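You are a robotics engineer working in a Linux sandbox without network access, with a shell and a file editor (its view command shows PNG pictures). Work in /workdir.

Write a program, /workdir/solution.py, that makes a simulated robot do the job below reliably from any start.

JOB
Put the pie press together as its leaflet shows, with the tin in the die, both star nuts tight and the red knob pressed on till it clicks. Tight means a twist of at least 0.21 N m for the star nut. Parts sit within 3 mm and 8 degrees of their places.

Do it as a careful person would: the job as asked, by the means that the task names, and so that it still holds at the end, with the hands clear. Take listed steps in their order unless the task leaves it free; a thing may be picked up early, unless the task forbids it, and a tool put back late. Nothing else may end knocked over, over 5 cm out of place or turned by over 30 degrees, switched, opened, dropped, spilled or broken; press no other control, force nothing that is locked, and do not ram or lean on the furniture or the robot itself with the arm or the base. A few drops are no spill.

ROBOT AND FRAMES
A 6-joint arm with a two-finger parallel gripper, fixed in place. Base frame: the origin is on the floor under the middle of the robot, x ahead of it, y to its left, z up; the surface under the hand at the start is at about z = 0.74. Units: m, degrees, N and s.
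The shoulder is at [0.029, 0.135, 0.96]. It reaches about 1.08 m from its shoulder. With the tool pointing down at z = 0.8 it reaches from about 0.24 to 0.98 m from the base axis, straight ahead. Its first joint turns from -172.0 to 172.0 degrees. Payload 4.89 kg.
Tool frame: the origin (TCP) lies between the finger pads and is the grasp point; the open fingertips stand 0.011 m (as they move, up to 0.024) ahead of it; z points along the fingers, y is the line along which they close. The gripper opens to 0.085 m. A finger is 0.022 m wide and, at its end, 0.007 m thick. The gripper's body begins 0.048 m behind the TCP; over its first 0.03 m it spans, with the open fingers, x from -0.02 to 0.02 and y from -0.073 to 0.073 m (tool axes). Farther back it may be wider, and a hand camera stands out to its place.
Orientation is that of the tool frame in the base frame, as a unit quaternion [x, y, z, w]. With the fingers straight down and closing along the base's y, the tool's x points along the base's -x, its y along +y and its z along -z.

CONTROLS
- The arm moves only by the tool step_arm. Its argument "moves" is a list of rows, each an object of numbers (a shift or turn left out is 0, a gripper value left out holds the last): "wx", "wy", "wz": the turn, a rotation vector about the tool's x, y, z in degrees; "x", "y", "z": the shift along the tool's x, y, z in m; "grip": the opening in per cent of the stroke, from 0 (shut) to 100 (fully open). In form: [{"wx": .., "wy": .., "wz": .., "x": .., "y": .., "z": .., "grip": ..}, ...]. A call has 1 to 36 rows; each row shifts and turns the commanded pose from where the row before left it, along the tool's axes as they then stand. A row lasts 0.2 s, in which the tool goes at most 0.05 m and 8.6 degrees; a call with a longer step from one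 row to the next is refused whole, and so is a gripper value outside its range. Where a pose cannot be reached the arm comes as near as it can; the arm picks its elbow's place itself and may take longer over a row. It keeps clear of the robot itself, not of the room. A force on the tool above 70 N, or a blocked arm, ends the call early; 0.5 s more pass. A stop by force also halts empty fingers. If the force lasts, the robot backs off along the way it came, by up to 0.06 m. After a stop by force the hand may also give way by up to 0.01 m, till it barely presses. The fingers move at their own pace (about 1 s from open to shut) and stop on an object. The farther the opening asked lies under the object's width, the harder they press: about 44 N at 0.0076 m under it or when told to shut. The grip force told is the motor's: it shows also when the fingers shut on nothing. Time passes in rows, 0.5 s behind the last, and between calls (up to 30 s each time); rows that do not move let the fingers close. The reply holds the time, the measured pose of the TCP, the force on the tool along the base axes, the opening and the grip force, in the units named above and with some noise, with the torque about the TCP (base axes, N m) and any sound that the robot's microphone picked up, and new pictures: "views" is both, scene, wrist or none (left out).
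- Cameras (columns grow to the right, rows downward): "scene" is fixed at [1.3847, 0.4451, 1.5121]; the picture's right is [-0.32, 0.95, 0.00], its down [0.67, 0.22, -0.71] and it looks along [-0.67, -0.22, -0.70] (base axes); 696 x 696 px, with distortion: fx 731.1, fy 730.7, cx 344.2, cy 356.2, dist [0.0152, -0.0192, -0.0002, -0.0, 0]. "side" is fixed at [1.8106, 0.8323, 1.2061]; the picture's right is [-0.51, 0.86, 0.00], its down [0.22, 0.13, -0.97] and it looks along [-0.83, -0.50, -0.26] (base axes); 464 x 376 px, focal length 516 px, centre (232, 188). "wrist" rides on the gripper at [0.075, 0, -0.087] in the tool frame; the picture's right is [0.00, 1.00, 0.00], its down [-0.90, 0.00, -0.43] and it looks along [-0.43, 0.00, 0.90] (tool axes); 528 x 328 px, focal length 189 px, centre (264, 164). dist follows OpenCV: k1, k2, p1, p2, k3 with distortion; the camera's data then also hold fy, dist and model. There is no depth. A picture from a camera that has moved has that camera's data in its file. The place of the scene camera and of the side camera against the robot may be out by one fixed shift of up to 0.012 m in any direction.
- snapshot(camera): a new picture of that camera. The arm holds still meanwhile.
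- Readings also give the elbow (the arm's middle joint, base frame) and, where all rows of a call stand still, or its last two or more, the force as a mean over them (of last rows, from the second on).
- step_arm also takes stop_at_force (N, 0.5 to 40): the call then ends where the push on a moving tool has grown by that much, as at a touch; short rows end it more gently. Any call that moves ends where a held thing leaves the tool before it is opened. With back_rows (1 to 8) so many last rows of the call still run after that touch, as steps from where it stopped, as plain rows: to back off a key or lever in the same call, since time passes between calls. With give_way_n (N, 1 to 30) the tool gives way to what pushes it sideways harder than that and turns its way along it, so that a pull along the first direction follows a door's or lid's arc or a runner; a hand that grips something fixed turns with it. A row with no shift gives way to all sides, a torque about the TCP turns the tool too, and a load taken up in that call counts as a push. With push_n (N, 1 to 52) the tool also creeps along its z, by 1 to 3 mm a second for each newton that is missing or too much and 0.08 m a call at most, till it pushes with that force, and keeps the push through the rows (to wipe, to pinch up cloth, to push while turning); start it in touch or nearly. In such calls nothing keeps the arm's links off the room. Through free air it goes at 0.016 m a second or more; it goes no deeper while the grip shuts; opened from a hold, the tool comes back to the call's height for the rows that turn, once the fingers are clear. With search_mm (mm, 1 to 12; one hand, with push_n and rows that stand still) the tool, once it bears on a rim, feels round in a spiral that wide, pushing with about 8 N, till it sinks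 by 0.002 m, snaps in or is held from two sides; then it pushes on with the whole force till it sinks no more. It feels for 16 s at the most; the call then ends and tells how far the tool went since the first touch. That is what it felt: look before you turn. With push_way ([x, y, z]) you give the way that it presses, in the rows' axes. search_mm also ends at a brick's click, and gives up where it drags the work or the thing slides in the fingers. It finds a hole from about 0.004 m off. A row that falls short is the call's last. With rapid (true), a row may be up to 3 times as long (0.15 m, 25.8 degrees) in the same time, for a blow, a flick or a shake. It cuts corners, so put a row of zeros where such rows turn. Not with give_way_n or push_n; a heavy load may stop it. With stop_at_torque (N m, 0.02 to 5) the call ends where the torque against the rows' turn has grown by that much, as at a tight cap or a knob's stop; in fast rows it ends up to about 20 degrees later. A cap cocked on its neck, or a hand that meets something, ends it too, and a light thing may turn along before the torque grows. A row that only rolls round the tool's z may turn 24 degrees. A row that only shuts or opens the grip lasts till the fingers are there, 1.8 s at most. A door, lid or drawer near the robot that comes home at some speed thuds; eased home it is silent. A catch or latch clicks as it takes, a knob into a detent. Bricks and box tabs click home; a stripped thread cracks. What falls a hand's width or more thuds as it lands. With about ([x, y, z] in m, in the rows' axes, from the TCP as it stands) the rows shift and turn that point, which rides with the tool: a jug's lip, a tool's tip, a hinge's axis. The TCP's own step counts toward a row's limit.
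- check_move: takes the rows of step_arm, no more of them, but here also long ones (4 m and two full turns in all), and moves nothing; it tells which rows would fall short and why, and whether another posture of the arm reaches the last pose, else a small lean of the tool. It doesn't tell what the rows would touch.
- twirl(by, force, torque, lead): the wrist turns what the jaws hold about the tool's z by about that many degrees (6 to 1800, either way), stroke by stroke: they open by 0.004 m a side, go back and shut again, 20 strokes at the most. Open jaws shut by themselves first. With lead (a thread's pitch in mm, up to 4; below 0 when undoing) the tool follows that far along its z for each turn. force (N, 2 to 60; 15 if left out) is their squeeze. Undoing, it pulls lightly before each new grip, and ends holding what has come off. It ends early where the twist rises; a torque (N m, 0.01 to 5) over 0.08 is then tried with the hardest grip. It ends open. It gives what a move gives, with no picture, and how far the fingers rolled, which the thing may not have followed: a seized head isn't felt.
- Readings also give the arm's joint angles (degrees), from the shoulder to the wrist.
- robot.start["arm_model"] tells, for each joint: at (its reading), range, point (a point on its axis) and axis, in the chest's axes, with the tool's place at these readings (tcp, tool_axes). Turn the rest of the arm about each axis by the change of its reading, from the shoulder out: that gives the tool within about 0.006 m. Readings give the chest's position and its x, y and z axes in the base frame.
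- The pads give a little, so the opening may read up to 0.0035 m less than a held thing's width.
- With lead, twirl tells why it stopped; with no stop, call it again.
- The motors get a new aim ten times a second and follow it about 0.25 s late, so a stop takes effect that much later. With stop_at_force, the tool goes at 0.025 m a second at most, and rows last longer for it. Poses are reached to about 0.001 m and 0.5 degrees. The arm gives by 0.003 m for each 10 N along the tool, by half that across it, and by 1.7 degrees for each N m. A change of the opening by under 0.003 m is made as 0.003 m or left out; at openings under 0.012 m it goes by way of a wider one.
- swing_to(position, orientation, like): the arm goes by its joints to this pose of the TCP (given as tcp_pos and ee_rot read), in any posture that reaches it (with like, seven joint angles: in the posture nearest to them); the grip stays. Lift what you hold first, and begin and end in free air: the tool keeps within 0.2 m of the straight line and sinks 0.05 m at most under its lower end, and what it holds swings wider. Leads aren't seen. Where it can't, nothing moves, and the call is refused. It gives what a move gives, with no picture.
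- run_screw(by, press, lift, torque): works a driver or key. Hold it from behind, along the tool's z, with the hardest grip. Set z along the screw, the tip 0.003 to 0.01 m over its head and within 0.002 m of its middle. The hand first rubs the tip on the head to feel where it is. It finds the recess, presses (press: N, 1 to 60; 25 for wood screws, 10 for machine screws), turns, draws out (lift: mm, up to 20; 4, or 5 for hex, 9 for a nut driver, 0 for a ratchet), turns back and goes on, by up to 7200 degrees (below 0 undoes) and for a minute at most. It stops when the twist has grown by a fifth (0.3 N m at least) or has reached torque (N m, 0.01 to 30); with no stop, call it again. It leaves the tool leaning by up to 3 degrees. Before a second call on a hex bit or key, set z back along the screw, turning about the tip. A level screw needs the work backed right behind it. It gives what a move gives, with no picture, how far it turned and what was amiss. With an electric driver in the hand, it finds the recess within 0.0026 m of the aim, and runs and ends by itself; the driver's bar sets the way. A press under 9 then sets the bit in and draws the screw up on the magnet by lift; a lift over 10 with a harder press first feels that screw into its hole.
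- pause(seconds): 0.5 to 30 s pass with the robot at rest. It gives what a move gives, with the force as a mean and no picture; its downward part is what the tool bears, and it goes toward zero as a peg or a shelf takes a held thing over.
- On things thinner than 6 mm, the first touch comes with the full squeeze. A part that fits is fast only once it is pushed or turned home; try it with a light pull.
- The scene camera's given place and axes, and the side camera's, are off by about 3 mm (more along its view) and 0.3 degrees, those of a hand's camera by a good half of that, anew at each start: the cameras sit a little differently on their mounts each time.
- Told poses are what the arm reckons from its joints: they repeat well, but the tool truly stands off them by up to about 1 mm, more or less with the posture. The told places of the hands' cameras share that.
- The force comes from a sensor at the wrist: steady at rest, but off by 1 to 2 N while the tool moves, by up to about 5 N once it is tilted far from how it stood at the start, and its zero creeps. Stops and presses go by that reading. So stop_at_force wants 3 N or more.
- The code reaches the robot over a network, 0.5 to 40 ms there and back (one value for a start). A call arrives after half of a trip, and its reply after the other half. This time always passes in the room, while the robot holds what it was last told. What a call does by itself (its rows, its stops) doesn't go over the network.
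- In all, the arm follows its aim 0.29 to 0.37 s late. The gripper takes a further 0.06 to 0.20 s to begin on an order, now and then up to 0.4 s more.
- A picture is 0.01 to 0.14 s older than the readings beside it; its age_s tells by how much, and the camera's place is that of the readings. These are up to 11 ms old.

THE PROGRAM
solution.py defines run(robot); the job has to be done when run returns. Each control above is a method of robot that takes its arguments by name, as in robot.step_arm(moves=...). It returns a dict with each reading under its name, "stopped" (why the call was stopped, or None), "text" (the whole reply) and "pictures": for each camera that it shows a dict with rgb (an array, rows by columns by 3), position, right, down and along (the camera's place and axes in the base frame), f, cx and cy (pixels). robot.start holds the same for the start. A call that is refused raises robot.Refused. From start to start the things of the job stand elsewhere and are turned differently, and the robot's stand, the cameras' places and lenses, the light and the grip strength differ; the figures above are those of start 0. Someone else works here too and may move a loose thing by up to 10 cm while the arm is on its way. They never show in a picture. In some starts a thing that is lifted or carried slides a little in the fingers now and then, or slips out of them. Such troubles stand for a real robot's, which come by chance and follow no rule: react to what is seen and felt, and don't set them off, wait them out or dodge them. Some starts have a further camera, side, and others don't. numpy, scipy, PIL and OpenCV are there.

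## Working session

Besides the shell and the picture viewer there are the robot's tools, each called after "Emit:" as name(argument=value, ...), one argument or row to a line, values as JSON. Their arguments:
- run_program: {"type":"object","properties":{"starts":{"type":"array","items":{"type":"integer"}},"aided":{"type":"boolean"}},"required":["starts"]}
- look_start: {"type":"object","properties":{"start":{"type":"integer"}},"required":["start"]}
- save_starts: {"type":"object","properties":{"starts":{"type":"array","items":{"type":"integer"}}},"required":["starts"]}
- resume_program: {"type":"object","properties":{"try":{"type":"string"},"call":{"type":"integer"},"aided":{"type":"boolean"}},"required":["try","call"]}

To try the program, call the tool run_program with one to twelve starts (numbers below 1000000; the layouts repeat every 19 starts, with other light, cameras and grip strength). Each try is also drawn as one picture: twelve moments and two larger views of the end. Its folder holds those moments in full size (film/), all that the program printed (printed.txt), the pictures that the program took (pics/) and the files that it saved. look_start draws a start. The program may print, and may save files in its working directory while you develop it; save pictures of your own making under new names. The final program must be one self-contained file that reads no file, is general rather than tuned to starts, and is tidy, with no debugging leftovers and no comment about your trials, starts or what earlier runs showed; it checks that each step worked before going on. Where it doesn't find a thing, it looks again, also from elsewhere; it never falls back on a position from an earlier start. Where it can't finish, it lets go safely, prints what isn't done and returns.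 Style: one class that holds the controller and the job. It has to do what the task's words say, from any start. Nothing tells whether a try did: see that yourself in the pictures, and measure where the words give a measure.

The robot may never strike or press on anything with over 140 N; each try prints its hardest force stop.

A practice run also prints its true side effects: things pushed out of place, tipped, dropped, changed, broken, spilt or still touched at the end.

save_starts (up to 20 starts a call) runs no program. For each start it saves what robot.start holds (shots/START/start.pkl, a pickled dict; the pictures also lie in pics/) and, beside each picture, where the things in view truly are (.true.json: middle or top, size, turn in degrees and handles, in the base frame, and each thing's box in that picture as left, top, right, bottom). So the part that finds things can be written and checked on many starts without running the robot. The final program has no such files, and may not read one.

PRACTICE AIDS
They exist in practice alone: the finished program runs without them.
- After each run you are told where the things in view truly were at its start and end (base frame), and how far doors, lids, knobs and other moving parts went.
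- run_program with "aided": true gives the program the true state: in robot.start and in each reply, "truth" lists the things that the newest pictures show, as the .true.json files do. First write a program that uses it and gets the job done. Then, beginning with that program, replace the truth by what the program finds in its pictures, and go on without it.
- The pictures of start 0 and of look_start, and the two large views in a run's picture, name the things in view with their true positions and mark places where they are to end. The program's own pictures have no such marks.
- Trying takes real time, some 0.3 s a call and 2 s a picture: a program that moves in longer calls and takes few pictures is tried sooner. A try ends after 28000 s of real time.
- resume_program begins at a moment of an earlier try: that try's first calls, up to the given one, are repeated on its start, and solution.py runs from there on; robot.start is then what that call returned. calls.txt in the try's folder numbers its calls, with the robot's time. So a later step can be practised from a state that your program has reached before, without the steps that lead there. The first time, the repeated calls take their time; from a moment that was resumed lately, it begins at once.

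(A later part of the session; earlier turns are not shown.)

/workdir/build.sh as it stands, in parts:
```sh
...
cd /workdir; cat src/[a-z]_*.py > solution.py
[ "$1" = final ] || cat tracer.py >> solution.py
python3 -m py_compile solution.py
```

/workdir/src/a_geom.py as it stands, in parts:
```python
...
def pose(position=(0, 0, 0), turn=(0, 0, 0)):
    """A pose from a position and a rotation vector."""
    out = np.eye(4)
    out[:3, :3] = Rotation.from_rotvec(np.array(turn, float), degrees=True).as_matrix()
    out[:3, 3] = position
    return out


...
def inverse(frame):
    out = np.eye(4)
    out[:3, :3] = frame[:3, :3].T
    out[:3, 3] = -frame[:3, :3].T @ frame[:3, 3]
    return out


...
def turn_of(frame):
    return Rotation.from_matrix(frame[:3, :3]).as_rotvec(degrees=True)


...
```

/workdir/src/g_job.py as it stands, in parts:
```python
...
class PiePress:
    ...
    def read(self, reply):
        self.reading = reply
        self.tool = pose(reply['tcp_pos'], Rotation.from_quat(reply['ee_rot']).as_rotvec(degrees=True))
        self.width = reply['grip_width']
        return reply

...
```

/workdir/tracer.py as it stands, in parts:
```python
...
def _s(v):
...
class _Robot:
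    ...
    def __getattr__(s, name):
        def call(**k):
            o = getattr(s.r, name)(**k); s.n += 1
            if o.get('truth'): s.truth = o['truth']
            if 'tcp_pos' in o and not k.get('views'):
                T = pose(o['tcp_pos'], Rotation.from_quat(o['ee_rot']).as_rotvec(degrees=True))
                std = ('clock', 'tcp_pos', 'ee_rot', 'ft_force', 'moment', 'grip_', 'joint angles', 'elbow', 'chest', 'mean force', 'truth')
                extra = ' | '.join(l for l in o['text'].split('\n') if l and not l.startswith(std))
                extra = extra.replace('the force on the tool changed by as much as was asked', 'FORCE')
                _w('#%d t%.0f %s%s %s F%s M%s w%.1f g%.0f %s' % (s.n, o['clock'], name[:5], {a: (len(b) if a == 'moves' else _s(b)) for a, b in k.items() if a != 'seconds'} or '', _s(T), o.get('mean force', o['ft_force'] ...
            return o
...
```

```bash
cd /workdir && cut -c1-260 runs/007_start1/log.txt | sed -n '28,150p'; tail -22 runs/007_start1/log.txt | cut -c1-260
```

```text
  #11 t19 step_{'moves': 1} <668.7 186.6 914.8 h4.6 l25.1> F[-0.5, -0.3, 0.0] M[0.06, -0.07, 0.05] w85.2 g0 joints allow a turn about the tool's z of: [170.0, -170.0]
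 = True
 V3 #12 <668.7 186.6 914.9 h4.6 l25.0> 
 travel <668.4 185.7 915.0 h74.8 l0.0>
  #13 t24 step_{'moves': 16} <668.0 184.9 915.1 h74.8 l0.3> F[0.09, 0.02, 0.15] M[-0.03, 0.03, 0.02] w85.2 g0 joints allow a turn about the tool's z of: [240.0, -100.0]
  #14 t25 step_{'moves': 1} <668.6 186.2 915.2 h74.8 l0.4> F[-0.6, 0.0, 0.2] M[0.01, -0.08, 0.01] w85.2 g0 joints allow a turn about the tool's z of: [240.0, -100.0]
 = True
 V4 #15 <668.6 186.2 915.2 h74.8 l0.4> 
 travel <668.4 185.7 915.0 h144.8 l0.0>
  #16 t29 step_{'moves': 13} <668.4 185.9 915.1 h144.7 l0.2> F[0.2, 0.4, 0.1] M[-0.07, 0.03, 0.01] w85.2 g0 joints allow a turn about the tool's z of: [310.0, -30.0]
  #17 t30 step_{'moves': 1} <668.4 185.9 915.1 h144.7 l0.2> F[0.3, 0.4, -0.2] M[-0.07, 0.04, 0.02] w85.2 g0 joints allow a turn about the tool's z of: [310.0, -30.0]
 = True
 V5 #18 <668.4 185.9 915.1 h144.7 l0.3> 
 travel <668.4 185.7 915.0 h4.8 l22.0>
  #19 t36 step_{'moves': 25} <668.0 185.4 914.3 h5.0 l21.8> F[0.5, 0.3, 0.7] M[-0.02, 0.01, 0.0] w85.2 g0 joints allow a turn about the tool's z of: [170.0, -170.0]
  #20 t37 step_{'moves': 1} <669.3 185.6 915.2 h5.1 l21.8> F[0.2, -0.3, -0.1] M[0.05, 0.01, -0.03] w85.2 g0 joints allow a turn about the tool's z of: [170.0, -170.0]
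 = True
 V6 #21 <669.3 185.6 915.2 h5.0 l21.8> 
 travel <668.4 185.7 915.0 h-65.2 l0.0>
  #22 t42 step_{'moves': 16} <668.0 185.6 915.4 h-65.3 l0.2> F[-0.3, 0.3, 0.0] M[-0.03, -0.04, 0.01] w85.2 g0 joints allow a turn about the tool's z of: [100.0, -240.0]
  #23 t43 step_{'moves': 1} <668.0 185.6 915.4 h-65.3 l0.2> F[-0.1, 0.2, 0.1] M[-0.02, -0.02, 0.01] w85.2 g0 joints allow a turn about the tool's z of: [100.0, -240.0]
 = True
 V7 #24 <668.0 185.6 915.4 h-65.4 l0.2> 
 travel <668.4 185.7 915.0 h-135.2 l0.0>
  #25 t47 step_{'moves': 13} <667.9 186.1 914.9 h-135.1 l0.3> F[-0.1, 0.6, -0.7] M[-0.08, -0.04, 0.01] w85.2 g0 joints allow a turn about the tool's z of: [30.0, -310.0]
  #26 t48 step_{'moves': 1} <668.6 186.4 914.8 h-135.1 l0.3> F[-0.4, 0.2, -0.3] M[-0.03, -0.07, 0.02] w85.2 g0 joints allow a turn about the tool's z of: [30.0, -310.0]
 = True
 V8 #27 <668.6 186.3 914.8 h-135.1 l0.3> 
 calibrate (9)
  fit  -> ([0.00015, -0.00088, -0.00028, -0.02693, 0.00063, 1e-05, 0.00143, -0.00648, -0.2174, 0.04951] 0.8587 5434)
 take_stock (9)
  candidates crosshead -> ((0.9009 <581.2 341.2 739.7 y-1.3 t0.0>) (0.3531 <674.7 219.5 739.7 y2.9 t0.0>) (0.3229 <587.8 -43.7 739.7 y-2.1 t0.0>) (0.311 <662.9 150.1 739.7 y3.0 t0.0>) (0.1926 <847.6 -327.2 739.7 y108.6 t0.0>))
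  candidates bush -> ((0.8251 <712.2 393.3 739.7 y-0.0 t0.0>) (0.1806 <765.4 -212.5 739.7 y-0.0 t0.0>) (0.1681 <733.8 -278.6 739.7 y-0.0 t0.0>))
  candidates plate -> ((0.8182 <802.0 311.5 751.7 y9.7 t0.0>) (0.2691 <1071.6 -64.6 751.7 y12.1 t0.0>) (0.2169 <282.3 -33.4 751.7 y30.3 t0.0>) (0.143 <195.4 337.5 751.7 y-1.2 t0.0>) (0.1327 <327.4 190.1 751.7 y90.3 t0.0>))
  candidates die -> ((0.7967 <645.4 52.3 739.7 y0.0 t0.0>) (0.2355 <831.7 51.9 739.7 y0.0 t0.0>) (0.2027 <744.4 301.0 739.7 y-0.0 t0.0>) (0.194 <452.0 42.6 739.7 y0.0 t0.0>) (0.1673 <835.9 310.3 739.7 y-0.0 t0.0>))
  candidates collar -> ((0.8638 <561.1 92.2 739.7 y0.0 t0.0>) (0.3011 <843.2 41.9 739.7 y0.0 t0.0>) (0.2817 <517.3 -29.5 739.7 y0.0 t0.0>) (0.1906 <509.9 -196.1 739.7 y-0.0 t0.0>) (0.1108 <992.2 430.4 739.7 y0.0 t0.0>))
  candidates knob -> ((0.9022 <634.3 283.2 739.7 y-0.0 t0.0>) (0.3011 <587.0 -71.6 739.7 y0.0 t0.0>))
  candidates sleeve -> ((0.9105 <805.8 106.7 739.7 y0.0 t0.0>) (0.8829 <871.1 135.0 739.7 y-0.0 t0.0>) (0.3389 <646.9 -50.9 739.7 y-0.0 t0.0>) (0.1367 <190.2 -40.0 739.7 y-0.0 t0.0>) (0.1104 <293.0 573.8 739.7 y-0.0 t0.0>))
  candidates nut -> ((0.8377 <511.6 230.3 739.7 y10.0 t0.0>) (0.7702 <436.8 376.2 739.7 y53.4 t0.0>) (0.3678 <1114.8 50.6 739.7 y43.7 t0.0>) (0.2918 <804.5 107.5 739.7 y33.3 t0.0>) (0.2808 <869.6 135.4 739.7 y44.3 t0.0>))
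  candidates tin -> ((0.6565 <848.3 39.5 739.7 y0.0 t0.0>) (0.3246 <646.2 51.0 739.7 y0.0 t0.0>) (0.2827 <738.3 302.0 739.7 y0.0 t0.0>) (0.193 <841.5 317.3 739.7 y-0.0 t0.0>) (0.175 <862.7 326.3 739.7 y-0.0 t0.0>))
  candidates punch -> ((0.6257 <456.6 43.7 739.7 y-0.0 t0.0>) (0.2091 <642.0 55.6 739.7 y0.0 t0.0>) (0.1925 <736.9 295.9 739.7 y-0.0 t0.0>) (0.1674 <827.8 309.9 739.7 y0.0 t0.0>) (0.16 <850.1 320.5 739.7 y0.0 t0.0>))
pick die <668.6 184.8 759.2 y3.0 t0.0>
 plan_grasp die <668.6 184.8 759.2 y3.0 t0.0>
 = <0.0 -0.0 39.5 h-15.0 l0.0>
 travel <645.4 52.3 839.2 h-15.0 l0.0> 0.072
  #28 t59 step_{'moves': 23} <645.9 51.5 839.3 h-15.1 l0.2> F[0.0, 0.3, 0.4] M[-0.04, 0.0, 0.02] w72.4 g0 joints allow a turn about the tool's z of: [160.0, -180.0]
  #29 t60 step_{'moves': 1} <645.4 52.6 839.6 h-15.1 l0.1> F[0.4, -0.1, 0.1] M[0.01, 0.04, 0.03] w72.4 g0 joints allow a turn about the tool's z of: [160.0, -180.0]
 = True
 V9 #30 <645.4 52.6 839.6 h-15.1 l0.1> 
 confirm die V9
  refine die -> (<645.4 52.3 739.7 y0.0 t0.0> 0.8542 264)
 = True
 #31 t62 step_{'moves': 1} <645.5 52.4 838.4 h-15.1 l0.1> F[0.3, 0.1, 0.2] M[-0.01, 0.03, 0.03] w72.4 g0 joints allow a turn about the tool's z of: [160.0, -180.0]
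 #32 t66 step_{'moves': 15, 'stop_at_force': '5'} <645.4 52.3 780.3 h-15.1 l0.4> F[0.0, 0.0, 0.6] M[-0.01, 0.0, 0.03] w72.4 g0 joints allow a turn about the tool's z of: [160.0, -180.0]
 #33 t67 step_{'moves': 1} <645.2 52.4 779.2 h-14.6 l0.2> F[0.0, -0.1, 0.7] M[0.0, -0.02, 0.02] w72.4 g0 joints allow a turn about the tool's z of: [160.0, -180.0]
 V10 #34 <645.3 52.5 779.3 h-14.6 l0.1> 
 confirm die V10
  refine die -> (<645.5 52.2 739.7 y0.0 t0.0> 0.7819 241)
 = True
 #35 t70 step_{'moves': 1} <645.2 52.4 779.4 h-14.6 l0.2> F[-0.13, -0.16, 0.93] M[0.0, -0.01, 0.02] w60.1 g30 joints allow a turn about the tool's z of: [160.0, -180.0]
 V11 #36 <645.2 52.4 779.4 h-14.6 l0.1> 
 confirm die V11
  refine die -> (<645.4 52.4 739.7 y-0.0 t0.0> 0.7653 202)
 = True
 in_hand V11
  fit  -> ([0.00059, -8e-05, -0.00088, 0.1982, 0.00136] 0.7857 202)
 = ([0.00059, -8e-05, -0.00088, 0.1982, 0.00136] 0.7857 202)
 #37 t72 step_{'moves': 6} <645.1 52.6 839.3 h-14.6 l0.2> F[0.3, 0.4, -1.7] M[-0.07, 0.04, -0.01] w60.1 g30 joints allow a turn about the tool's z of: [160.0, -180.0]
 V12 #38 <645.1 52.6 839.3 h-14.6 l0.1> <645.3 52.6 799.6 y0.0 t0.0>[('die', [0.645, 0.053, 0.818], 0.8, 78.0, 0)]
 in_hand V12
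  fit  -> ([0.00053, -0.0001, -0.0008, 0.1488, 0.00074] 0.7864 202)
 = ([0.00053, -0.0001, -0.0008, 0.1488, 0.00074] 0.7864 202)
= True
insert die <0.0 0.0 19.5 y0.0 t0.0>
 travel <668.6 184.7 824.4 h48.4 l0.1>
  #39 t77 step_{'moves': 13} <668.8 184.8 824.7 h48.0 l0.2> F[0.4, -0.1, -1.1] M[0.01, 0.05, 0.02] w60.1 g30 joints allow a turn about the tool's z of: [210.0, -130.0]
  #40 t78 step_{'moves': 1} <668.7 184.7 824.2 h48.5 l0.4> F[-0.1, 0.3, -1.4] M[-0.05, -0.01, 0.01] w60.1 g30 joints allow a turn about the tool's z of: [220.0, -130.0]
 = True
 V13 #41 <668.9 184.7 824.3 h48.5 l0.3> <668.7 184.9 784.6 y63.1 t0.3>[('die', [0.669, 0.185, 0.803], 0.785, 141.0, 0)]
 in_hand V13
  fit  -> ([0.00075, 1e-05, -0.00089, 0.07677, -3e-05] 0.7826 202)
 = ([0.00075, 1e-05, -0.00089, 0.07677, -3e-05] 0.7826 202)
 refit_base V13
  refine base -> (<668.7 185.2 739.7 y3.5 t0.0> 0.68 320)
 = 0.68
 #42 t80 step_{'moves': 4} <668.5 184.6 808.1 h49.0 l0.5> F[0.3, 0.9, -0.9] M[-0.13, 0.03, 0.02] w60.1 g30 joints allow a turn about the tool's z of: [220.0, -130.0]
 #43 t81 step_{'moves': 1} <668.4 185.5 808.6 h49.0 l0.1> F[0.5, 0.6, -1.0] M[-0.1, 0.06, 0.01] w60.1 g29 joints allow a turn about the tool's z of: [220.0, -130.0]
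 V14 #44 <668.4 185.4 808.6 h49.0 l0.3> <668.4 185.8 768.9 y63.6 t0.3>[('die', [0.668, 0.186, 0.787], 0.769, 142.0, 0)]
 #45 t83 pause <668.4 185.4 808.6 h49.0 l0.1> F[0.5, 0.52, -1.11] M[-0.12, 0.07, 0.01] w60.1 g29 
 #46 t86 step_{'moves': 10, 'stop_at_force': '5'} <668.3 185.4 798.4 h49.0 l0.1> F[0.3, -0.2, 0.4] M[0.0, 0.01, 0.02] w60.1 g30 joints allow a turn about the tool's z of: [220.0, -130.0] | stopped in row 10: FORCE; the commanded pose now lies on the row's line
 #47 t87 pause <668.3 185.4 798.4 h49.0 l0.1> F[0.29, -0.28, 0.37] M[-0.01, 0.0, 0.02] w60.1 g30 
 V15 #48 <668.3 185.4 798.4 h49.0 l0.2> <668.4 185.8 758.7 y63.6 t0.3>[('die', [0.668, 0.186, 0.777], 0.759, 142.0, 0)]
 #49 t89 step_{'moves': 1} <668.4 185.4 798.4 h49.0 l0.1> F[0.24, -0.26, 0.21] M[0.02, 0.04, 0.02] w70.5 g0 joints allow a turn about the tool's z of: [220.0, -130.0]
 V16 #50 <668.3 185.4 798.4 h49.0 l0.2> 
 #51 t92 step_{'moves': 6} <668.2 185.3 847.9 h49.0 l0.1> F[-0.6, 0.3, -0.2] M[-0.05, -0.1, -0.02] w70.5 g0 joints allow a turn about the tool's z of: [220.0, -130.0]
 V17 #52 <668.1 185.3 847.6 h49.0 l0.2> 
pick tin <668.7 185.2 774.2 y3.5 t0.0>
 plan_grasp tin <668.7 185.2 774.2 y3.5 t0.0>
 = <0.0 0.0 36.2 h-0.0 l0.0>
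 travel <848.3 39.5 836.0 h0.0 l0.0> 0.062
  #53 t97 step_{'moves': 14} <848.8 39.0 836.5 h0.2 l0.3> F[0.3, -0.7, 0.8] M[0.09, 0.03, 0.02] w62.4 g0 joints allow a turn about the tool's z of: [180.0, -160.0]
  #54 t98 step_{'moves': 1} <848.5 39.1 836.1 h-0.3 l0.3> F[0.6, -0.3, 1.0] M[0.04, 0.07, 0.04] w62.4 g0 joints allow a turn about the tool's z of: [180.0, -160.0]
 = True
 V18 #55 <848.5 39.2 836.2 h-0.3 l0.3> 
 confirm tin V18
  refine tin -> (<848.4 39.6 739.7 y0.0 t0.0> 0.7361 182)
 = True
 #56 t100 step_{'moves': 1} <848.1 40.0 836.3 h0.2 l0.3> F[0.0, -0.4, 0.9] M[0.05, -0.01, 0.01] w62.4 g0 joints allow a turn about the tool's z of: [180.0, -160.0]
 #57 t103 step_{'moves': 16, 'stop_at_force': '5'} <848.3 40.3 775.0 h0.2 l0.3> F[0.1, 0.0, 0.6] M[-0.01, 0.01, 0.03] w62.4 g0 joints allow a turn about the tool's z of: [180.0, -160.0]
 #58 t104 step_{'moves': 1} <848.1 39.5 775.8 h-0.3 l0.5> F[0.2, 0.1, 0.7] M[-0.03, 0.05, 0.01] w62.4 g0 joints allow a turn about the tool's z of: [180.0, -160.0]
 V19 #59 <848.2 39.5 775.9 h-0.3 l0.6> 
 confirm tin V19
  refine tin -> (<848.4 39.6 739.7 y0.0 t0.0> 0.5619 200)
 = True
 #60 t107 step_{'moves': 1} <848.2 39.5 776.0 h-0.3 l0.5> F[0.35, 0.18, 0.57] M[-0.03, 0.07, 0.02] w49.7 g23 joints allow a turn about the tool's z of: [180.0, -160.0]
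 V20 #61 <848.2 39.6 776.0 h-0.3 l0.6> 
 confirm tin V20
  refine tin -> (<848.3 39.8 739.7 y0.0 t0.0> 0.5732 183)
 = True
 in_hand V20
  fit  -> ([-0.00092, 3e-05, 0.00282, -1.613, -0.0068] 0.7097 183)
 = ([-0.00092, 3e-05, 0.00282, -1.613, -0.0068] 0.7097 183)
 #62 t110 step_{'moves': 7} <848.0 39.5 835.9 h-0.3 l0.5> F[-0.3, -0.1, -0.1] M[0.03, -0.05, -0.01] w49.7 g22 joints allow a turn about the tool's z of: [180.0, -160.0]
 V44 #128 <668.7 184.4 921.8 h3.2 l0.8> 
pick sleeve <740.7 188.6 803.2 y3.1 t0.0>
 plan_grasp sleeve <740.7 188.6 803.2 y3.1 t0.0>
 = <0.0 0.0 46.2 h-0.0 l0.0>
 travel <805.8 106.7 846.0 h0.0 l0.0> 0.035
  #129 t226 step_{'moves': 12} <806.3 107.5 845.3 h0.3 l0.3> F[0.0, -0.1, 0.6] M[0.02, -0.01, 0.02] w35.2 g0 joints allow a turn about the tool's z of: [170.0, -170.0]
  #130 t226 step_{'moves': 1} <805.9 106.4 846.6 h-0.1 l0.5> F[0.1, -0.5, 0.6] M[0.07, 0.02, 0.01] w35.2 g0 joints allow a turn about the tool's z of: [170.0, -170.0]
 = True
 V45 #131 <805.8 106.5 846.4 h-0.1 l0.4> 
 confirm sleeve V45
  refine sleeve -> (<805.9 106.7 739.7 y0.0 t0.0> 0.8407 132)
 = True
 #132 t228 step_{'moves': 1} <805.8 106.4 846.4 h-0.1 l0.3> F[0.2, -0.4, 0.3] M[0.06, 0.02, 0.01] w35.2 g0 joints allow a turn about the tool's z of: [170.0, -170.0]
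 #133 t232 step_{'moves': 16, 'stop_at_force': '5'} <805.6 107.5 785.1 h0.3 l0.4> F[-0.2, 0.3, 0.5] M[-0.04, -0.03, 0.03] w35.2 g0 joints allow a turn about the tool's z of: [170.0, -170.0]
 #134 t233 step_{'moves': 1} <805.7 106.5 786.3 h-0.1 l0.4> F[0.0, 0.7, 0.5] M[-0.09, 0.0, 0.02] w35.2 g0 joints allow a turn about the tool's z of: [170.0, -170.0]
 V46 #135 <805.7 106.6 786.2 h-0.1 l0.3> 
 confirm sleeve V46
  refine sleeve -> (<808.9 101.8 739.7 y0.0 t0.0> 0.1317 111)
 = False
 #136 t236 step_{'moves': 7} <804.5 106.3 845.9 h-0.1 l0.4> F[0.0, 0.7, -0.2] M[-0.1, -0.01, -0.01] w35.2 g0 joints allow a turn about the tool's z of: [170.0, -170.0]
= False
END real 268 s
```

```bash
cd /workdir && python3 - <<'E'
s=open('tracer.py').read()
s=s.replace("'mean force', 'truth')","'mean force', 'truth', 'joints allow')")
s=s.replace("name[:5], {a: (len(b) if a == 'moves' else _s(b)) for a, b in k.items() if a != 'seconds'} or ''","name[:2], ','.join(('%d' % len(b) if a == 'moves' else a[-5:] + '=' + _s(b)) for a, b in k.items() if a != 'seconds')")
s=s.replace("extra = extra.replace('the force on the tool changed by as much as was asked', 'FORCE')","extra = extra.replace('the force on the tool changed by as much as was asked', 'FORCE').replace(\"; the commanded pose now lies on the row's line\", '')")
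s=s.replace("o.get('mean force', o['ft_force']), o['moment'],","'(%.1f %.1f %.1f)' % tuple(o.get('mean force', o['ft_force'])), '(%.2f %.2f %.2f)' % tuple(o['moment']),")
open('tracer.py','w').write(s)
E
sed -e 's/ joints allow a turn about the tool.s z of: \[[-0-9., ]*\]//' -e "s/step_{'moves': /s/" runs/007_start1/log.txt | awk '/^insert/{p=1} /^pick/{p=0} p' | tail -n +22 | grep -v "^ = \|^ in_hand\|^ refit" | cut -c1-200
```

```text
 #51 t92 s6} <668.2 185.3 847.9 h49.0 l0.1> F[-0.6, 0.3, -0.2] M[-0.05, -0.1, -0.02] w70.5 g0
 V17 #52 <668.1 185.3 847.6 h49.0 l0.2> 
insert tin <0.0 0.0 34.5 y0.0 t0.0>
 travel <668.6 185.0 851.5 h3.2 l0.6>
  #64 t115 s17} <668.0 185.2 851.1 h3.2 l0.4> F[-0.2, -0.4, 0.5] M[0.05, -0.02, 0.01] w49.7 g22
  #65 t116 s1} <669.1 185.5 851.1 h3.2 l0.8> F[-0.1, -0.5, 0.5] M[0.07, -0.02, 0.01] w49.7 g22
 V22 #66 <669.1 185.5 851.0 h3.2 l0.9> <669.2 185.9 814.7 y3.4 t0.3>[('tin', [0.669, 0.186, 0.826], 0.815, 83.0, 0)]
  fit  -> ([-0.00138, 2e-05, 0.00274, -0.8524, -0.001] 0.7352 183)
  refine base -> (<669.2 185.0 739.7 y3.1 t0.0> 0.6788 249)
 #67 t119 s4} <669.0 184.3 836.1 h3.2 l0.8> F[-0.2, 0.0, 0.3] M[-0.01, -0.03, 0.01] w49.7 g22
 #68 t120 s1} <669.0 184.4 836.0 h2.6 l0.4> F[-0.1, 0.0, 0.5] M[0.0, -0.02, 0.02] w49.7 g21
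 V23 #69 <669.0 184.4 836.0 h2.7 l0.4> <669.2 184.5 799.7 y2.9 t0.2>[('tin', [0.669, 0.185, 0.81], 0.8, 82.0, 0)]
 #70 t122 pause <668.9 184.4 836.0 h2.6 l0.4> F[-0.04, 0.03, 0.51] M[-0.02, -0.01, 0.01] w49.7 g22 
 #71 t125 s13, 'stop_at_force': '5'} <669.6 184.5 816.4 h2.6 l0.5> F[-0.2, 0.5, 0.0] M[-0.06, -0.03, 0.01] w49.7 g22
 #72 t126 pause <669.5 184.5 816.4 h2.6 l0.4> F[-0.05, 0.27, 0.3] M[-0.06, -0.03, 0.02] w49.7 g21 
 V24 #73 <669.6 184.5 816.4 h2.7 l0.4> <669.8 184.6 780.1 y2.9 t0.2>[('tin', [0.67, 0.185, 0.791], 0.78, 82.0, 0)]
 #74 t128 s1} <669.5 184.5 816.4 h2.6 l0.4> F[-0.04, 0.32, 0.31] M[-0.05, 0.01, 0.01] w60.5 g0
 V25 #75 <669.5 184.5 816.4 h2.7 l0.5> 
 #76 t131 s6} <669.1 184.4 866.0 h2.6 l0.5> F[0.2, -0.2, -0.6] M[0.04, 0.03, -0.01] w60.5 g0
 V26 #77 <669.1 184.4 865.8 h2.7 l0.4> 
insert plate <0.0 0.0 55.5 y0.0 t0.0>
 travel <669.1 185.1 921.1 h2.9 l0.1>
  #89 t153 s13} <668.4 185.4 920.6 h2.9 l0.1> F[-0.28, -0.25, -0.99] M[0.01, 0.01, 0.01] w58.0 g30
  #90 t154 s1} <669.5 184.6 921.2 h3.0 l0.1> F[-0.2, -0.1, -1.2] M[0.02, -0.02, 0.01] w58.0 g29
 V31 #91 <669.5 184.6 921.3 h2.9 l0.0> <669.5 184.5 899.9 y3.1 t0.1>[('plate', [0.669, 0.185, 0.904], 0.9, -177.0, 0)]
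  fit  -> ([0.0009, 0.00012, 0.00034, -1.919, 0.04358] 0.6874 240)
  refine base -> (<668.6 184.8 739.7 y3.0 t0.0> 0.761 246)
 #92 t157 s5} <668.5 185.5 905.2 h3.0 l0.1> F[-0.6, 0.0, -1.1] M[0.02, -0.1, 0.01] w58.0 g30
 #93 t158 s1} <668.5 185.4 905.0 h3.0 l0.1> F[-0.6, -0.2, -1.2] M[0.04, -0.08, 0.02] w58.0 g29
 V32 #94 <668.5 185.4 905.0 h2.9 l0.1> <668.5 185.3 883.6 y3.1 t0.1>[('plate', [0.668, 0.186, 0.888], 0.884, -177.0, 0)]
 #95 t160 pause <668.5 185.4 905.0 h3.0 l0.1> F[-0.59, -0.1, -1.28] M[0.03, -0.13, 0.02] w58.0 g30 
 #96 t168 s36, 'stop_at_force': '5'} <668.8 184.9 851.2 h2.9 l0.1> F[-0.2, 0.5, -1.2] M[-0.07, -0.03, 0.02] w58.0 g30
 #97 t174 s26, 'stop_at_force': '5'} <669.0 184.6 815.8 h2.9 l0.1> F[0.1, 0.3, 0.5] M[-0.04, -0.02, 0.01] w58.0 g29 | stopped in row 26: FORCE; the commanded pose now lies on the row's line, as far al
 #98 t175 pause <669.0 184.6 815.8 h3.0 l0.1> F[0.1, 0.38, 0.52] M[-0.07, -0.02, 0.01] w58.0 g30 
 V33 #99 <669.0 184.6 815.8 h2.9 l0.0> <669.0 184.5 794.4 y3.1 t0.0>[('plate', [0.669, 0.185, 0.799], 0.795, -177.0, 0)]
 #100 t177 s1} <669.0 184.6 815.8 h3.0 l0.1> F[0.05, 0.37, 0.44] M[-0.05, -0.01, 0.02] w68.4 g0
 V34 #101 <669.0 184.6 815.8 h2.9 l0.0> 
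 #102 t180 s6} <668.8 184.8 865.9 h3.0 l0.1> F[-0.4, 0.1, 0.1] M[-0.01, -0.06, -0.01] w68.4 g0
 V35 #103 <668.8 184.8 865.7 h2.9 l0.1> 
insert punch <0.0 0.0 35.5 y0.0 t0.0>
 travel <668.5 184.6 920.7 h3.2 l0.3>
  #115 t203 s19} <669.0 183.7 920.2 h2.7 l0.3> F[-0.1, -0.2, -1.6] M[0.04, -0.01, 0.01] w11.6 g30
  #116 t204 s1} <668.9 184.5 920.7 h3.2 l0.3> F[0.1, -0.9, -1.2] M[0.13, 0.01, 0.0] w11.6 g30
 V40 #117 <668.9 184.5 920.7 h3.2 l0.3> <669.3 184.7 823.2 y3.0 t0.2>[('punch', [0.669, 0.185, 0.886], 0.824, -52.0, 0)]
  fit  -> ([0.0005, 5e-05, -0.00031, -0.5024, -0.00214] 0.7253 121)
  refine base -> (<668.8 184.8 739.7 y3.1 t0.0> 0.8999 225)
 #118 t206 s5} <668.0 184.5 904.5 h3.2 l0.4> F[0.0, 0.3, -1.2] M[-0.04, -0.01, 0.02] w11.6 g30
 #119 t207 s1} <668.9 184.7 904.9 h3.2 l0.7> F[0.1, -0.2, -1.2] M[0.04, 0.01, 0.02] w11.6 g30
 V41 #120 <669.0 184.7 905.0 h3.2 l0.8> <669.2 185.7 807.5 y3.0 t0.5>[('punch', [0.669, 0.185, 0.87], 0.808, -52.0, 1)]
 #121 t209 pause <669.0 184.7 905.0 h3.2 l0.7> F[0.16, -0.1, -1.13] M[0.02, 0.05, 0.01] w11.6 g30 
 #122 t215 s25, 'stop_at_force': '5'} <668.7 184.6 872.0 h3.2 l0.7> F[0.5, 0.4, -0.3] M[-0.07, 0.03, 0.02] w11.6 g30 | stopped in row 25: FORCE; the commanded pose now lies on the row's line, as far a
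 #123 t216 pause <668.7 184.6 872.0 h3.2 l0.7> F[0.18, 0.24, 0.02] M[-0.08, 0.02, 0.02] w11.6 g29 
 V42 #124 <668.7 184.6 872.0 h3.2 l0.8> <668.8 185.6 774.5 y3.0 t0.4>[('punch', [0.668, 0.185, 0.837], 0.775, -52.0, 1)]
 #125 t218 s1} <668.7 184.6 872.0 h3.2 l0.7> F[0.16, 0.3, 0.18] M[-0.04, 0.02, 0.02] w22.0 g0
 V43 #126 <668.7 184.6 872.0 h3.2 l0.8> 
 #127 t221 s6} <668.7 184.4 922.1 h3.2 l0.7> F[-0.2, -0.2, 0.2] M[0.02, -0.04, 0.0] w22.0 g0
 V44 #128 <668.7 184.4 921.8 h3.2 l0.8> 
```

```bash
cd /workdir && cat src/a_geom.py > solution.py && cat >> solution.py <<'E'
def run(robot):
    f=open('log.txt','w')
    def P(o): return pose(o['tcp_pos'],Rotation.from_quat(o['ee_rot']).as_rotvec(degrees=True))
    aim=[P(robot.start)]
    def go(rows,tag,**k):
        o=robot.step_arm(moves=rows,**k)
        for r in rows: aim[0]=aim[0]@pose([r.get(a,0) for a in 'xyz'],[r.get(a,0) for a in ('wx','wy','wz')])
        e=inverse(aim[0])@P(o)
        f.write('%-14s e %s r %s F %s M %s\n'%(tag,np.round(e[:3,3]*1000,1),np.round(turn_of(e),1),o['ft_force'],o['moment']))
    go([dict(x=-.03,z=.01)]*4,'out')
    for i in range(2): go([{}],'zero')
    for i in range(4): go([dict(x=.00001)],'x.01')
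    for i in range(6): go([dict(x=.0002)],'x.2')
    for i in range(4): go([dict(x=.001)],'x1')
    for i in range(6): go([dict(x=.001*(-1)**(i+1))],'x+-1')
    for i in range(6): go([dict(z=.001)],'z1')
    for i in range(4): go([dict(z=.001*(-1)**(i+1))]*5,'z+-5')
    for i in range(4): go([dict(z=.001*(-1)**(i+1))]*5+[{}]*3,'z+-5 still')
    for i in range(4): go([dict(z=.001*(-1)**(i+1))]*5,'z+-5 guard',stop_at_force=5)
    for i in range(3): go([{}],'push',push_n=2) if 0 else go([dict(wz=.3)],'wz')
    for i in range(3): go([dict(x=.001),dict(x=-.001)],'there back')
E
```

```text
(no output)
```

Emit:
run_program(
  starts=[1],
)

```text
start 1: the program ran to its end; ended at 56 s after 47 calls; force stops 0; side effects: none; picture: runs/008_start1/film.png
truly, at the start (base frame, m): pie press base middle [0.669, 0.185, 0.81], turned -177.0 degrees; bottom die middle [0.645, 0.053, 0.758], turned 78.0 degrees; party pie tin middle [0.848, 0.04, 0.751], turned 79.0 degrees; crimping plate middle [0.802, 0.312, 0.756], turned -170.0 degrees; top punch middle [0.457, 0.044, 0.802], turned -55.0 degrees; crosshead middle [0.581, 0.341, 0.748], turned 179.0 degrees; guide bush middle [0.712, 0.393, 0.751], turned 150.0 degrees; stop collar middle [0.561, 0.092, 0.746], turned 132.0 degrees; spacer sleeve middle [0.806, 0.107, 0.761], turned -48.0 degrees; spacer sleeve middle [0.871, 0.135, 0.761], turned -65.0 degrees; star nut middle [0.437, 0.376, 0.748], turned -127.0 degrees; star nut middle [0.512, 0.23, 0.748], turned 70.0 degrees; palm knob middle [0.634, 0.283, 0.757], turned 105.0 degrees; plate rest middle [0.802, 0.312, 0.746], turned -170.0 degrees; pie press leaflet middle [0.713, -0.124, 0.873], turned 178.0 degrees
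truly, at the end (base frame, m): pie press base middle [0.669, 0.185, 0.81], turned -177.0 degrees; bottom die middle [0.645, 0.053, 0.758], turned 78.0 degrees; party pie tin middle [0.848, 0.04, 0.751], turned 79.0 degrees; crimping plate middle [0.802, 0.312, 0.756], turned -170.0 degrees; top punch middle [0.457, 0.044, 0.802], turned -55.0 degrees; crosshead middle [0.581, 0.341, 0.748], turned 179.0 degrees; guide bush middle [0.712, 0.393, 0.751], turned 150.0 degrees; stop collar middle [0.561, 0.092, 0.746], turned 132.0 degrees; spacer sleeve middle [0.806, 0.107, 0.761], turned -48.0 degrees; spacer sleeve middle [0.871, 0.135, 0.761], turned -65.0 degrees; star nut middle [0.437, 0.376, 0.748], turned -127.0 degrees; star nut middle [0.512, 0.23, 0.748], turned 70.0 degrees; palm knob middle [0.634, 0.283, 0.757], turned 105.0 degrees; plate rest middle [0.802, 0.312, 0.746], turned -170.0 degrees; pie press leaflet middle [0.713, -0.124, 0.873], turned 178.0 degrees; white pastry box lid flap middle [1.012, 0.235, 0.741], turned to 0.0 degrees (shut 90.0, open 0.0)
truly, parts that move: white pastry box lid flap turns from 90 (shut) to 0 (open) degrees: 0 at the start, 0 to 0 on the way, 0 at the end
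```

```bash
cd /workdir && cat runs/008_start1/log.txt; grep -m1 "as far a" runs/007_start1/log.txt | cut -c150-
```

```text
out            e [ 0.   0.  -0.1] r [ 0.1  0.1 -0. ] F [-0.4, 0.4, -0.5] M [-0.06, -0.06, 0.0]
zero           e [0.2 0.  0.4] r [0. 0. 0.] F [-0.6, 0.1, -0.4] M [-0.02, -0.09, 0.01]
zero           e [0.2 0.  0.3] r [0. 0. 0.] F [-0.4, 0.3, -0.7] M [-0.05, -0.06, 0.01]
x.01           e [0.2 0.  0.4] r [0. 0. 0.] F [-0.6, 0.3, -0.4] M [-0.04, -0.09, 0.01]
x.01           e [0.2 0.  0.4] r [0. 0. 0.] F [-0.4, 0.2, -0.4] M [-0.04, -0.06, 0.01]
x.01           e [0.2 0.  0.3] r [0. 0. 0.] F [-0.5, 0.1, -0.3] M [-0.02, -0.08, 0.02]
x.01           e [0.2 0.  0.4] r [0. 0. 0.] F [-0.6, 0.2, -0.3] M [-0.04, -0.09, 0.01]
x.2            e [-0.   0.   0.4] r [0. 0. 0.] F [-0.5, 0.1, -0.2] M [-0.01, -0.08, 0.01]
x.2            e [-0.2  0.   0.4] r [0. 0. 0.] F [-0.4, 0.3, -0.5] M [-0.06, -0.07, 0.01]
x.2            e [-0.4  0.   0.4] r [0. 0. 0.] F [-0.4, 0.1, -0.4] M [-0.03, -0.06, 0.01]
x.2            e [-0.6  0.   0.4] r [0. 0. 0.] F [-0.3, 0.2, -0.3] M [-0.04, -0.05, 0.01]
x.2            e [ 0.5 -0.3  0.3] r [0. 0. 0.] F [-0.1, 0.2, -0.4] M [-0.02, -0.02, 0.01]
x.2            e [ 0.2 -0.3  0.2] r [0. 0. 0.] F [-0.2, 0.2, -0.5] M [-0.03, -0.03, 0.0]
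x1             e [-0.1 -0.6  0.2] r [0. 0. 0.] F [0.0, 0.3, -0.5] M [-0.03, -0.01, 0.01]
x1             e [0.4 0.2 0.2] r [0. 0. 0.] F [0.3, 0.1, -0.3] M [-0.02, 0.02, 0.02]
x1             e [0.2 0.1 0.5] r [0. 0. 0.] F [0.3, 0.7, 0.0] M [-0.1, 0.02, 0.02]
x1             e [ 0.1 -0.2  0.3] r [0. 0. 0.] F [0.4, 0.1, -0.2] M [0.0, 0.03, 0.01]
x+-1           e [0.3 0.2 0.3] r [0. 0. 0.] F [0.6, 0.4, 0.0] M [-0.05, 0.07, 0.01]
x+-1           e [0.3 0.  0.3] r [0. 0. 0.] F [0.5, 0.0, -0.1] M [0.01, 0.06, 0.01]
x+-1           e [0.2 0.1 0.2] r [0. 0. 0.] F [0.1, 0.0, -0.2] M [0.0, 0.0, 0.01]
x+-1           e [ 0.1 -0.1  0.3] r [0. 0. 0.] F [0.4, 1.0, -0.3] M [-0.13, 0.05, 0.01]
x+-1           e [0.3 0.1 0.4] r [0. 0. 0.] F [0.3, 0.3, 0.4] M [-0.03, 0.03, 0.01]
x+-1           e [ 0.2 -0.1  0.5] r [0. 0. 0.] F [0.0, 0.5, 0.4] M [-0.05, -0.01, 0.01]
z1             e [ 0.2 -0.1  0.4] r [0. 0. 0.] F [-0.1, 0.5, 0.2] M [-0.07, -0.02, 0.02]
z1             e [ 0.3 -0.1  0.4] r [0. 0. 0.] F [-0.1, 0.4, 0.5] M [-0.06, -0.02, 0.02]
z1             e [ 0.3 -0.1 -0.5] r [0. 0. 0.] F [0.1, 0.5, 0.4] M [-0.07, 0.01, 0.02]
z1             e [-0.  -0.1 -0.2] r [0. 0. 0.] F [-0.3, 0.5, 0.5] M [-0.06, -0.04, 0.02]
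z1             e [ 0.2 -0.2  0. ] r [0. 0. 0.] F [0.2, -0.2, 0.6] M [0.03, 0.02, 0.02]
z1             e [ 0.3 -0.3  0. ] r [0. 0. 0.] F [0.1, 0.0, 0.7] M [0.0, 0.0, 0.02]
z+-5           e [ 0.3 -0.1  0.4] r [0. 0. 0.] F [-0.1, 0.2, -0.3] M [-0.03, -0.03, 0.01]
z+-5           e [ 0.1 -0.1 -0.2] r [0. 0. 0.] F [0.3, 0.5, -0.3] M [-0.08, 0.04, 0.02]
z+-5           e [ 0.3 -0.2  0.1] r [0. 0. 0.] F [0.2, 0.1, -0.1] M [-0.02, 0.03, 0.0]
z+-5           e [0.1 0.1 0.2] r [0. 0. 0.] F [0.4, -0.1, 0.2] M [0.01, 0.05, 0.01]
z+-5 still     e [0.2 0.2 0.4] r [0. 0. 0.] F [-0.2, 0.6, -0.9] M [-0.08, -0.02, 0.0]
z+-5 still     e [0.1 0.  0.1] r [0. 0. 0.] F [-0.2, 0.0, -0.1] M [-0.01, -0.04, 0.01]
z+-5 still     e [ 0.2  0.3 -0.1] r [0. 0. 0.] F [0.0, 0.6, -0.2] M [-0.1, 0.0, 0.0]
z+-5 still     e [-0.1  0.   0. ] r [0. 0. 0.] F [0.0, -0.1, 0.4] M [0.01, 0.0, 0.02]
z+-5 guard     e [-0.   0.2 -0.1] r [0. 0. 0.] F [-0.1, -0.1, -0.6] M [0.02, -0.02, 0.0]
z+-5 guard     e [-0.1  0.3 -0.2] r [0. 0. 0.] F [0.2, 0.1, 0.6] M [-0.01, 0.03, 0.0]
z+-5 guard     e [-0.   0.3 -0.4] r [0. 0. 0.] F [-0.5, 0.3, -0.1] M [-0.03, -0.08, 0.01]
z+-5 guard     e [ 0.1  0.2 -0.3] r [0. 0. 0.] F [0.0, -0.1, 0.8] M [0.02, 0.0, 0.02]
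wz             e [ 0.1  0.2 -0.3] r [ 0.   0.  -0.3] F [0.1, 0.1, 0.8] M [-0.01, 0.01, 0.02]
wz             e [ 0.1  0.3 -0.3] r [ 0.   0.  -0.1] F [-0.1, 0.1, 0.6] M [-0.02, -0.03, 0.03]
wz             e [ 0.1  0.3 -0.3] r [0.  0.  0.1] F [0.2, 0.1, 0.7] M [-0.02, 0.02, 0.02]
there back     e [ 0.2  0.3 -0.4] r [0.  0.  0.1] F [-0.1, -0.1, 0.7] M [0.0, -0.03, 0.01]
there back     e [ 0.2  0.3 -0.3] r [0.  0.  0.1] F [0.5, -0.1, -0.1] M [0.01, 0.07, 0.01]
there back     e [ 0.2  0.3 -0.2] r [0.  0.  0.1] F [0.3, 0.2, 0.3] M [-0.03, 0.05, 0.01]
bout the tool's z of: [220.0, -130.0] | stopped in row 10: FORCE; the commanded pose now lies on the row's line, as far along as the tool got
```

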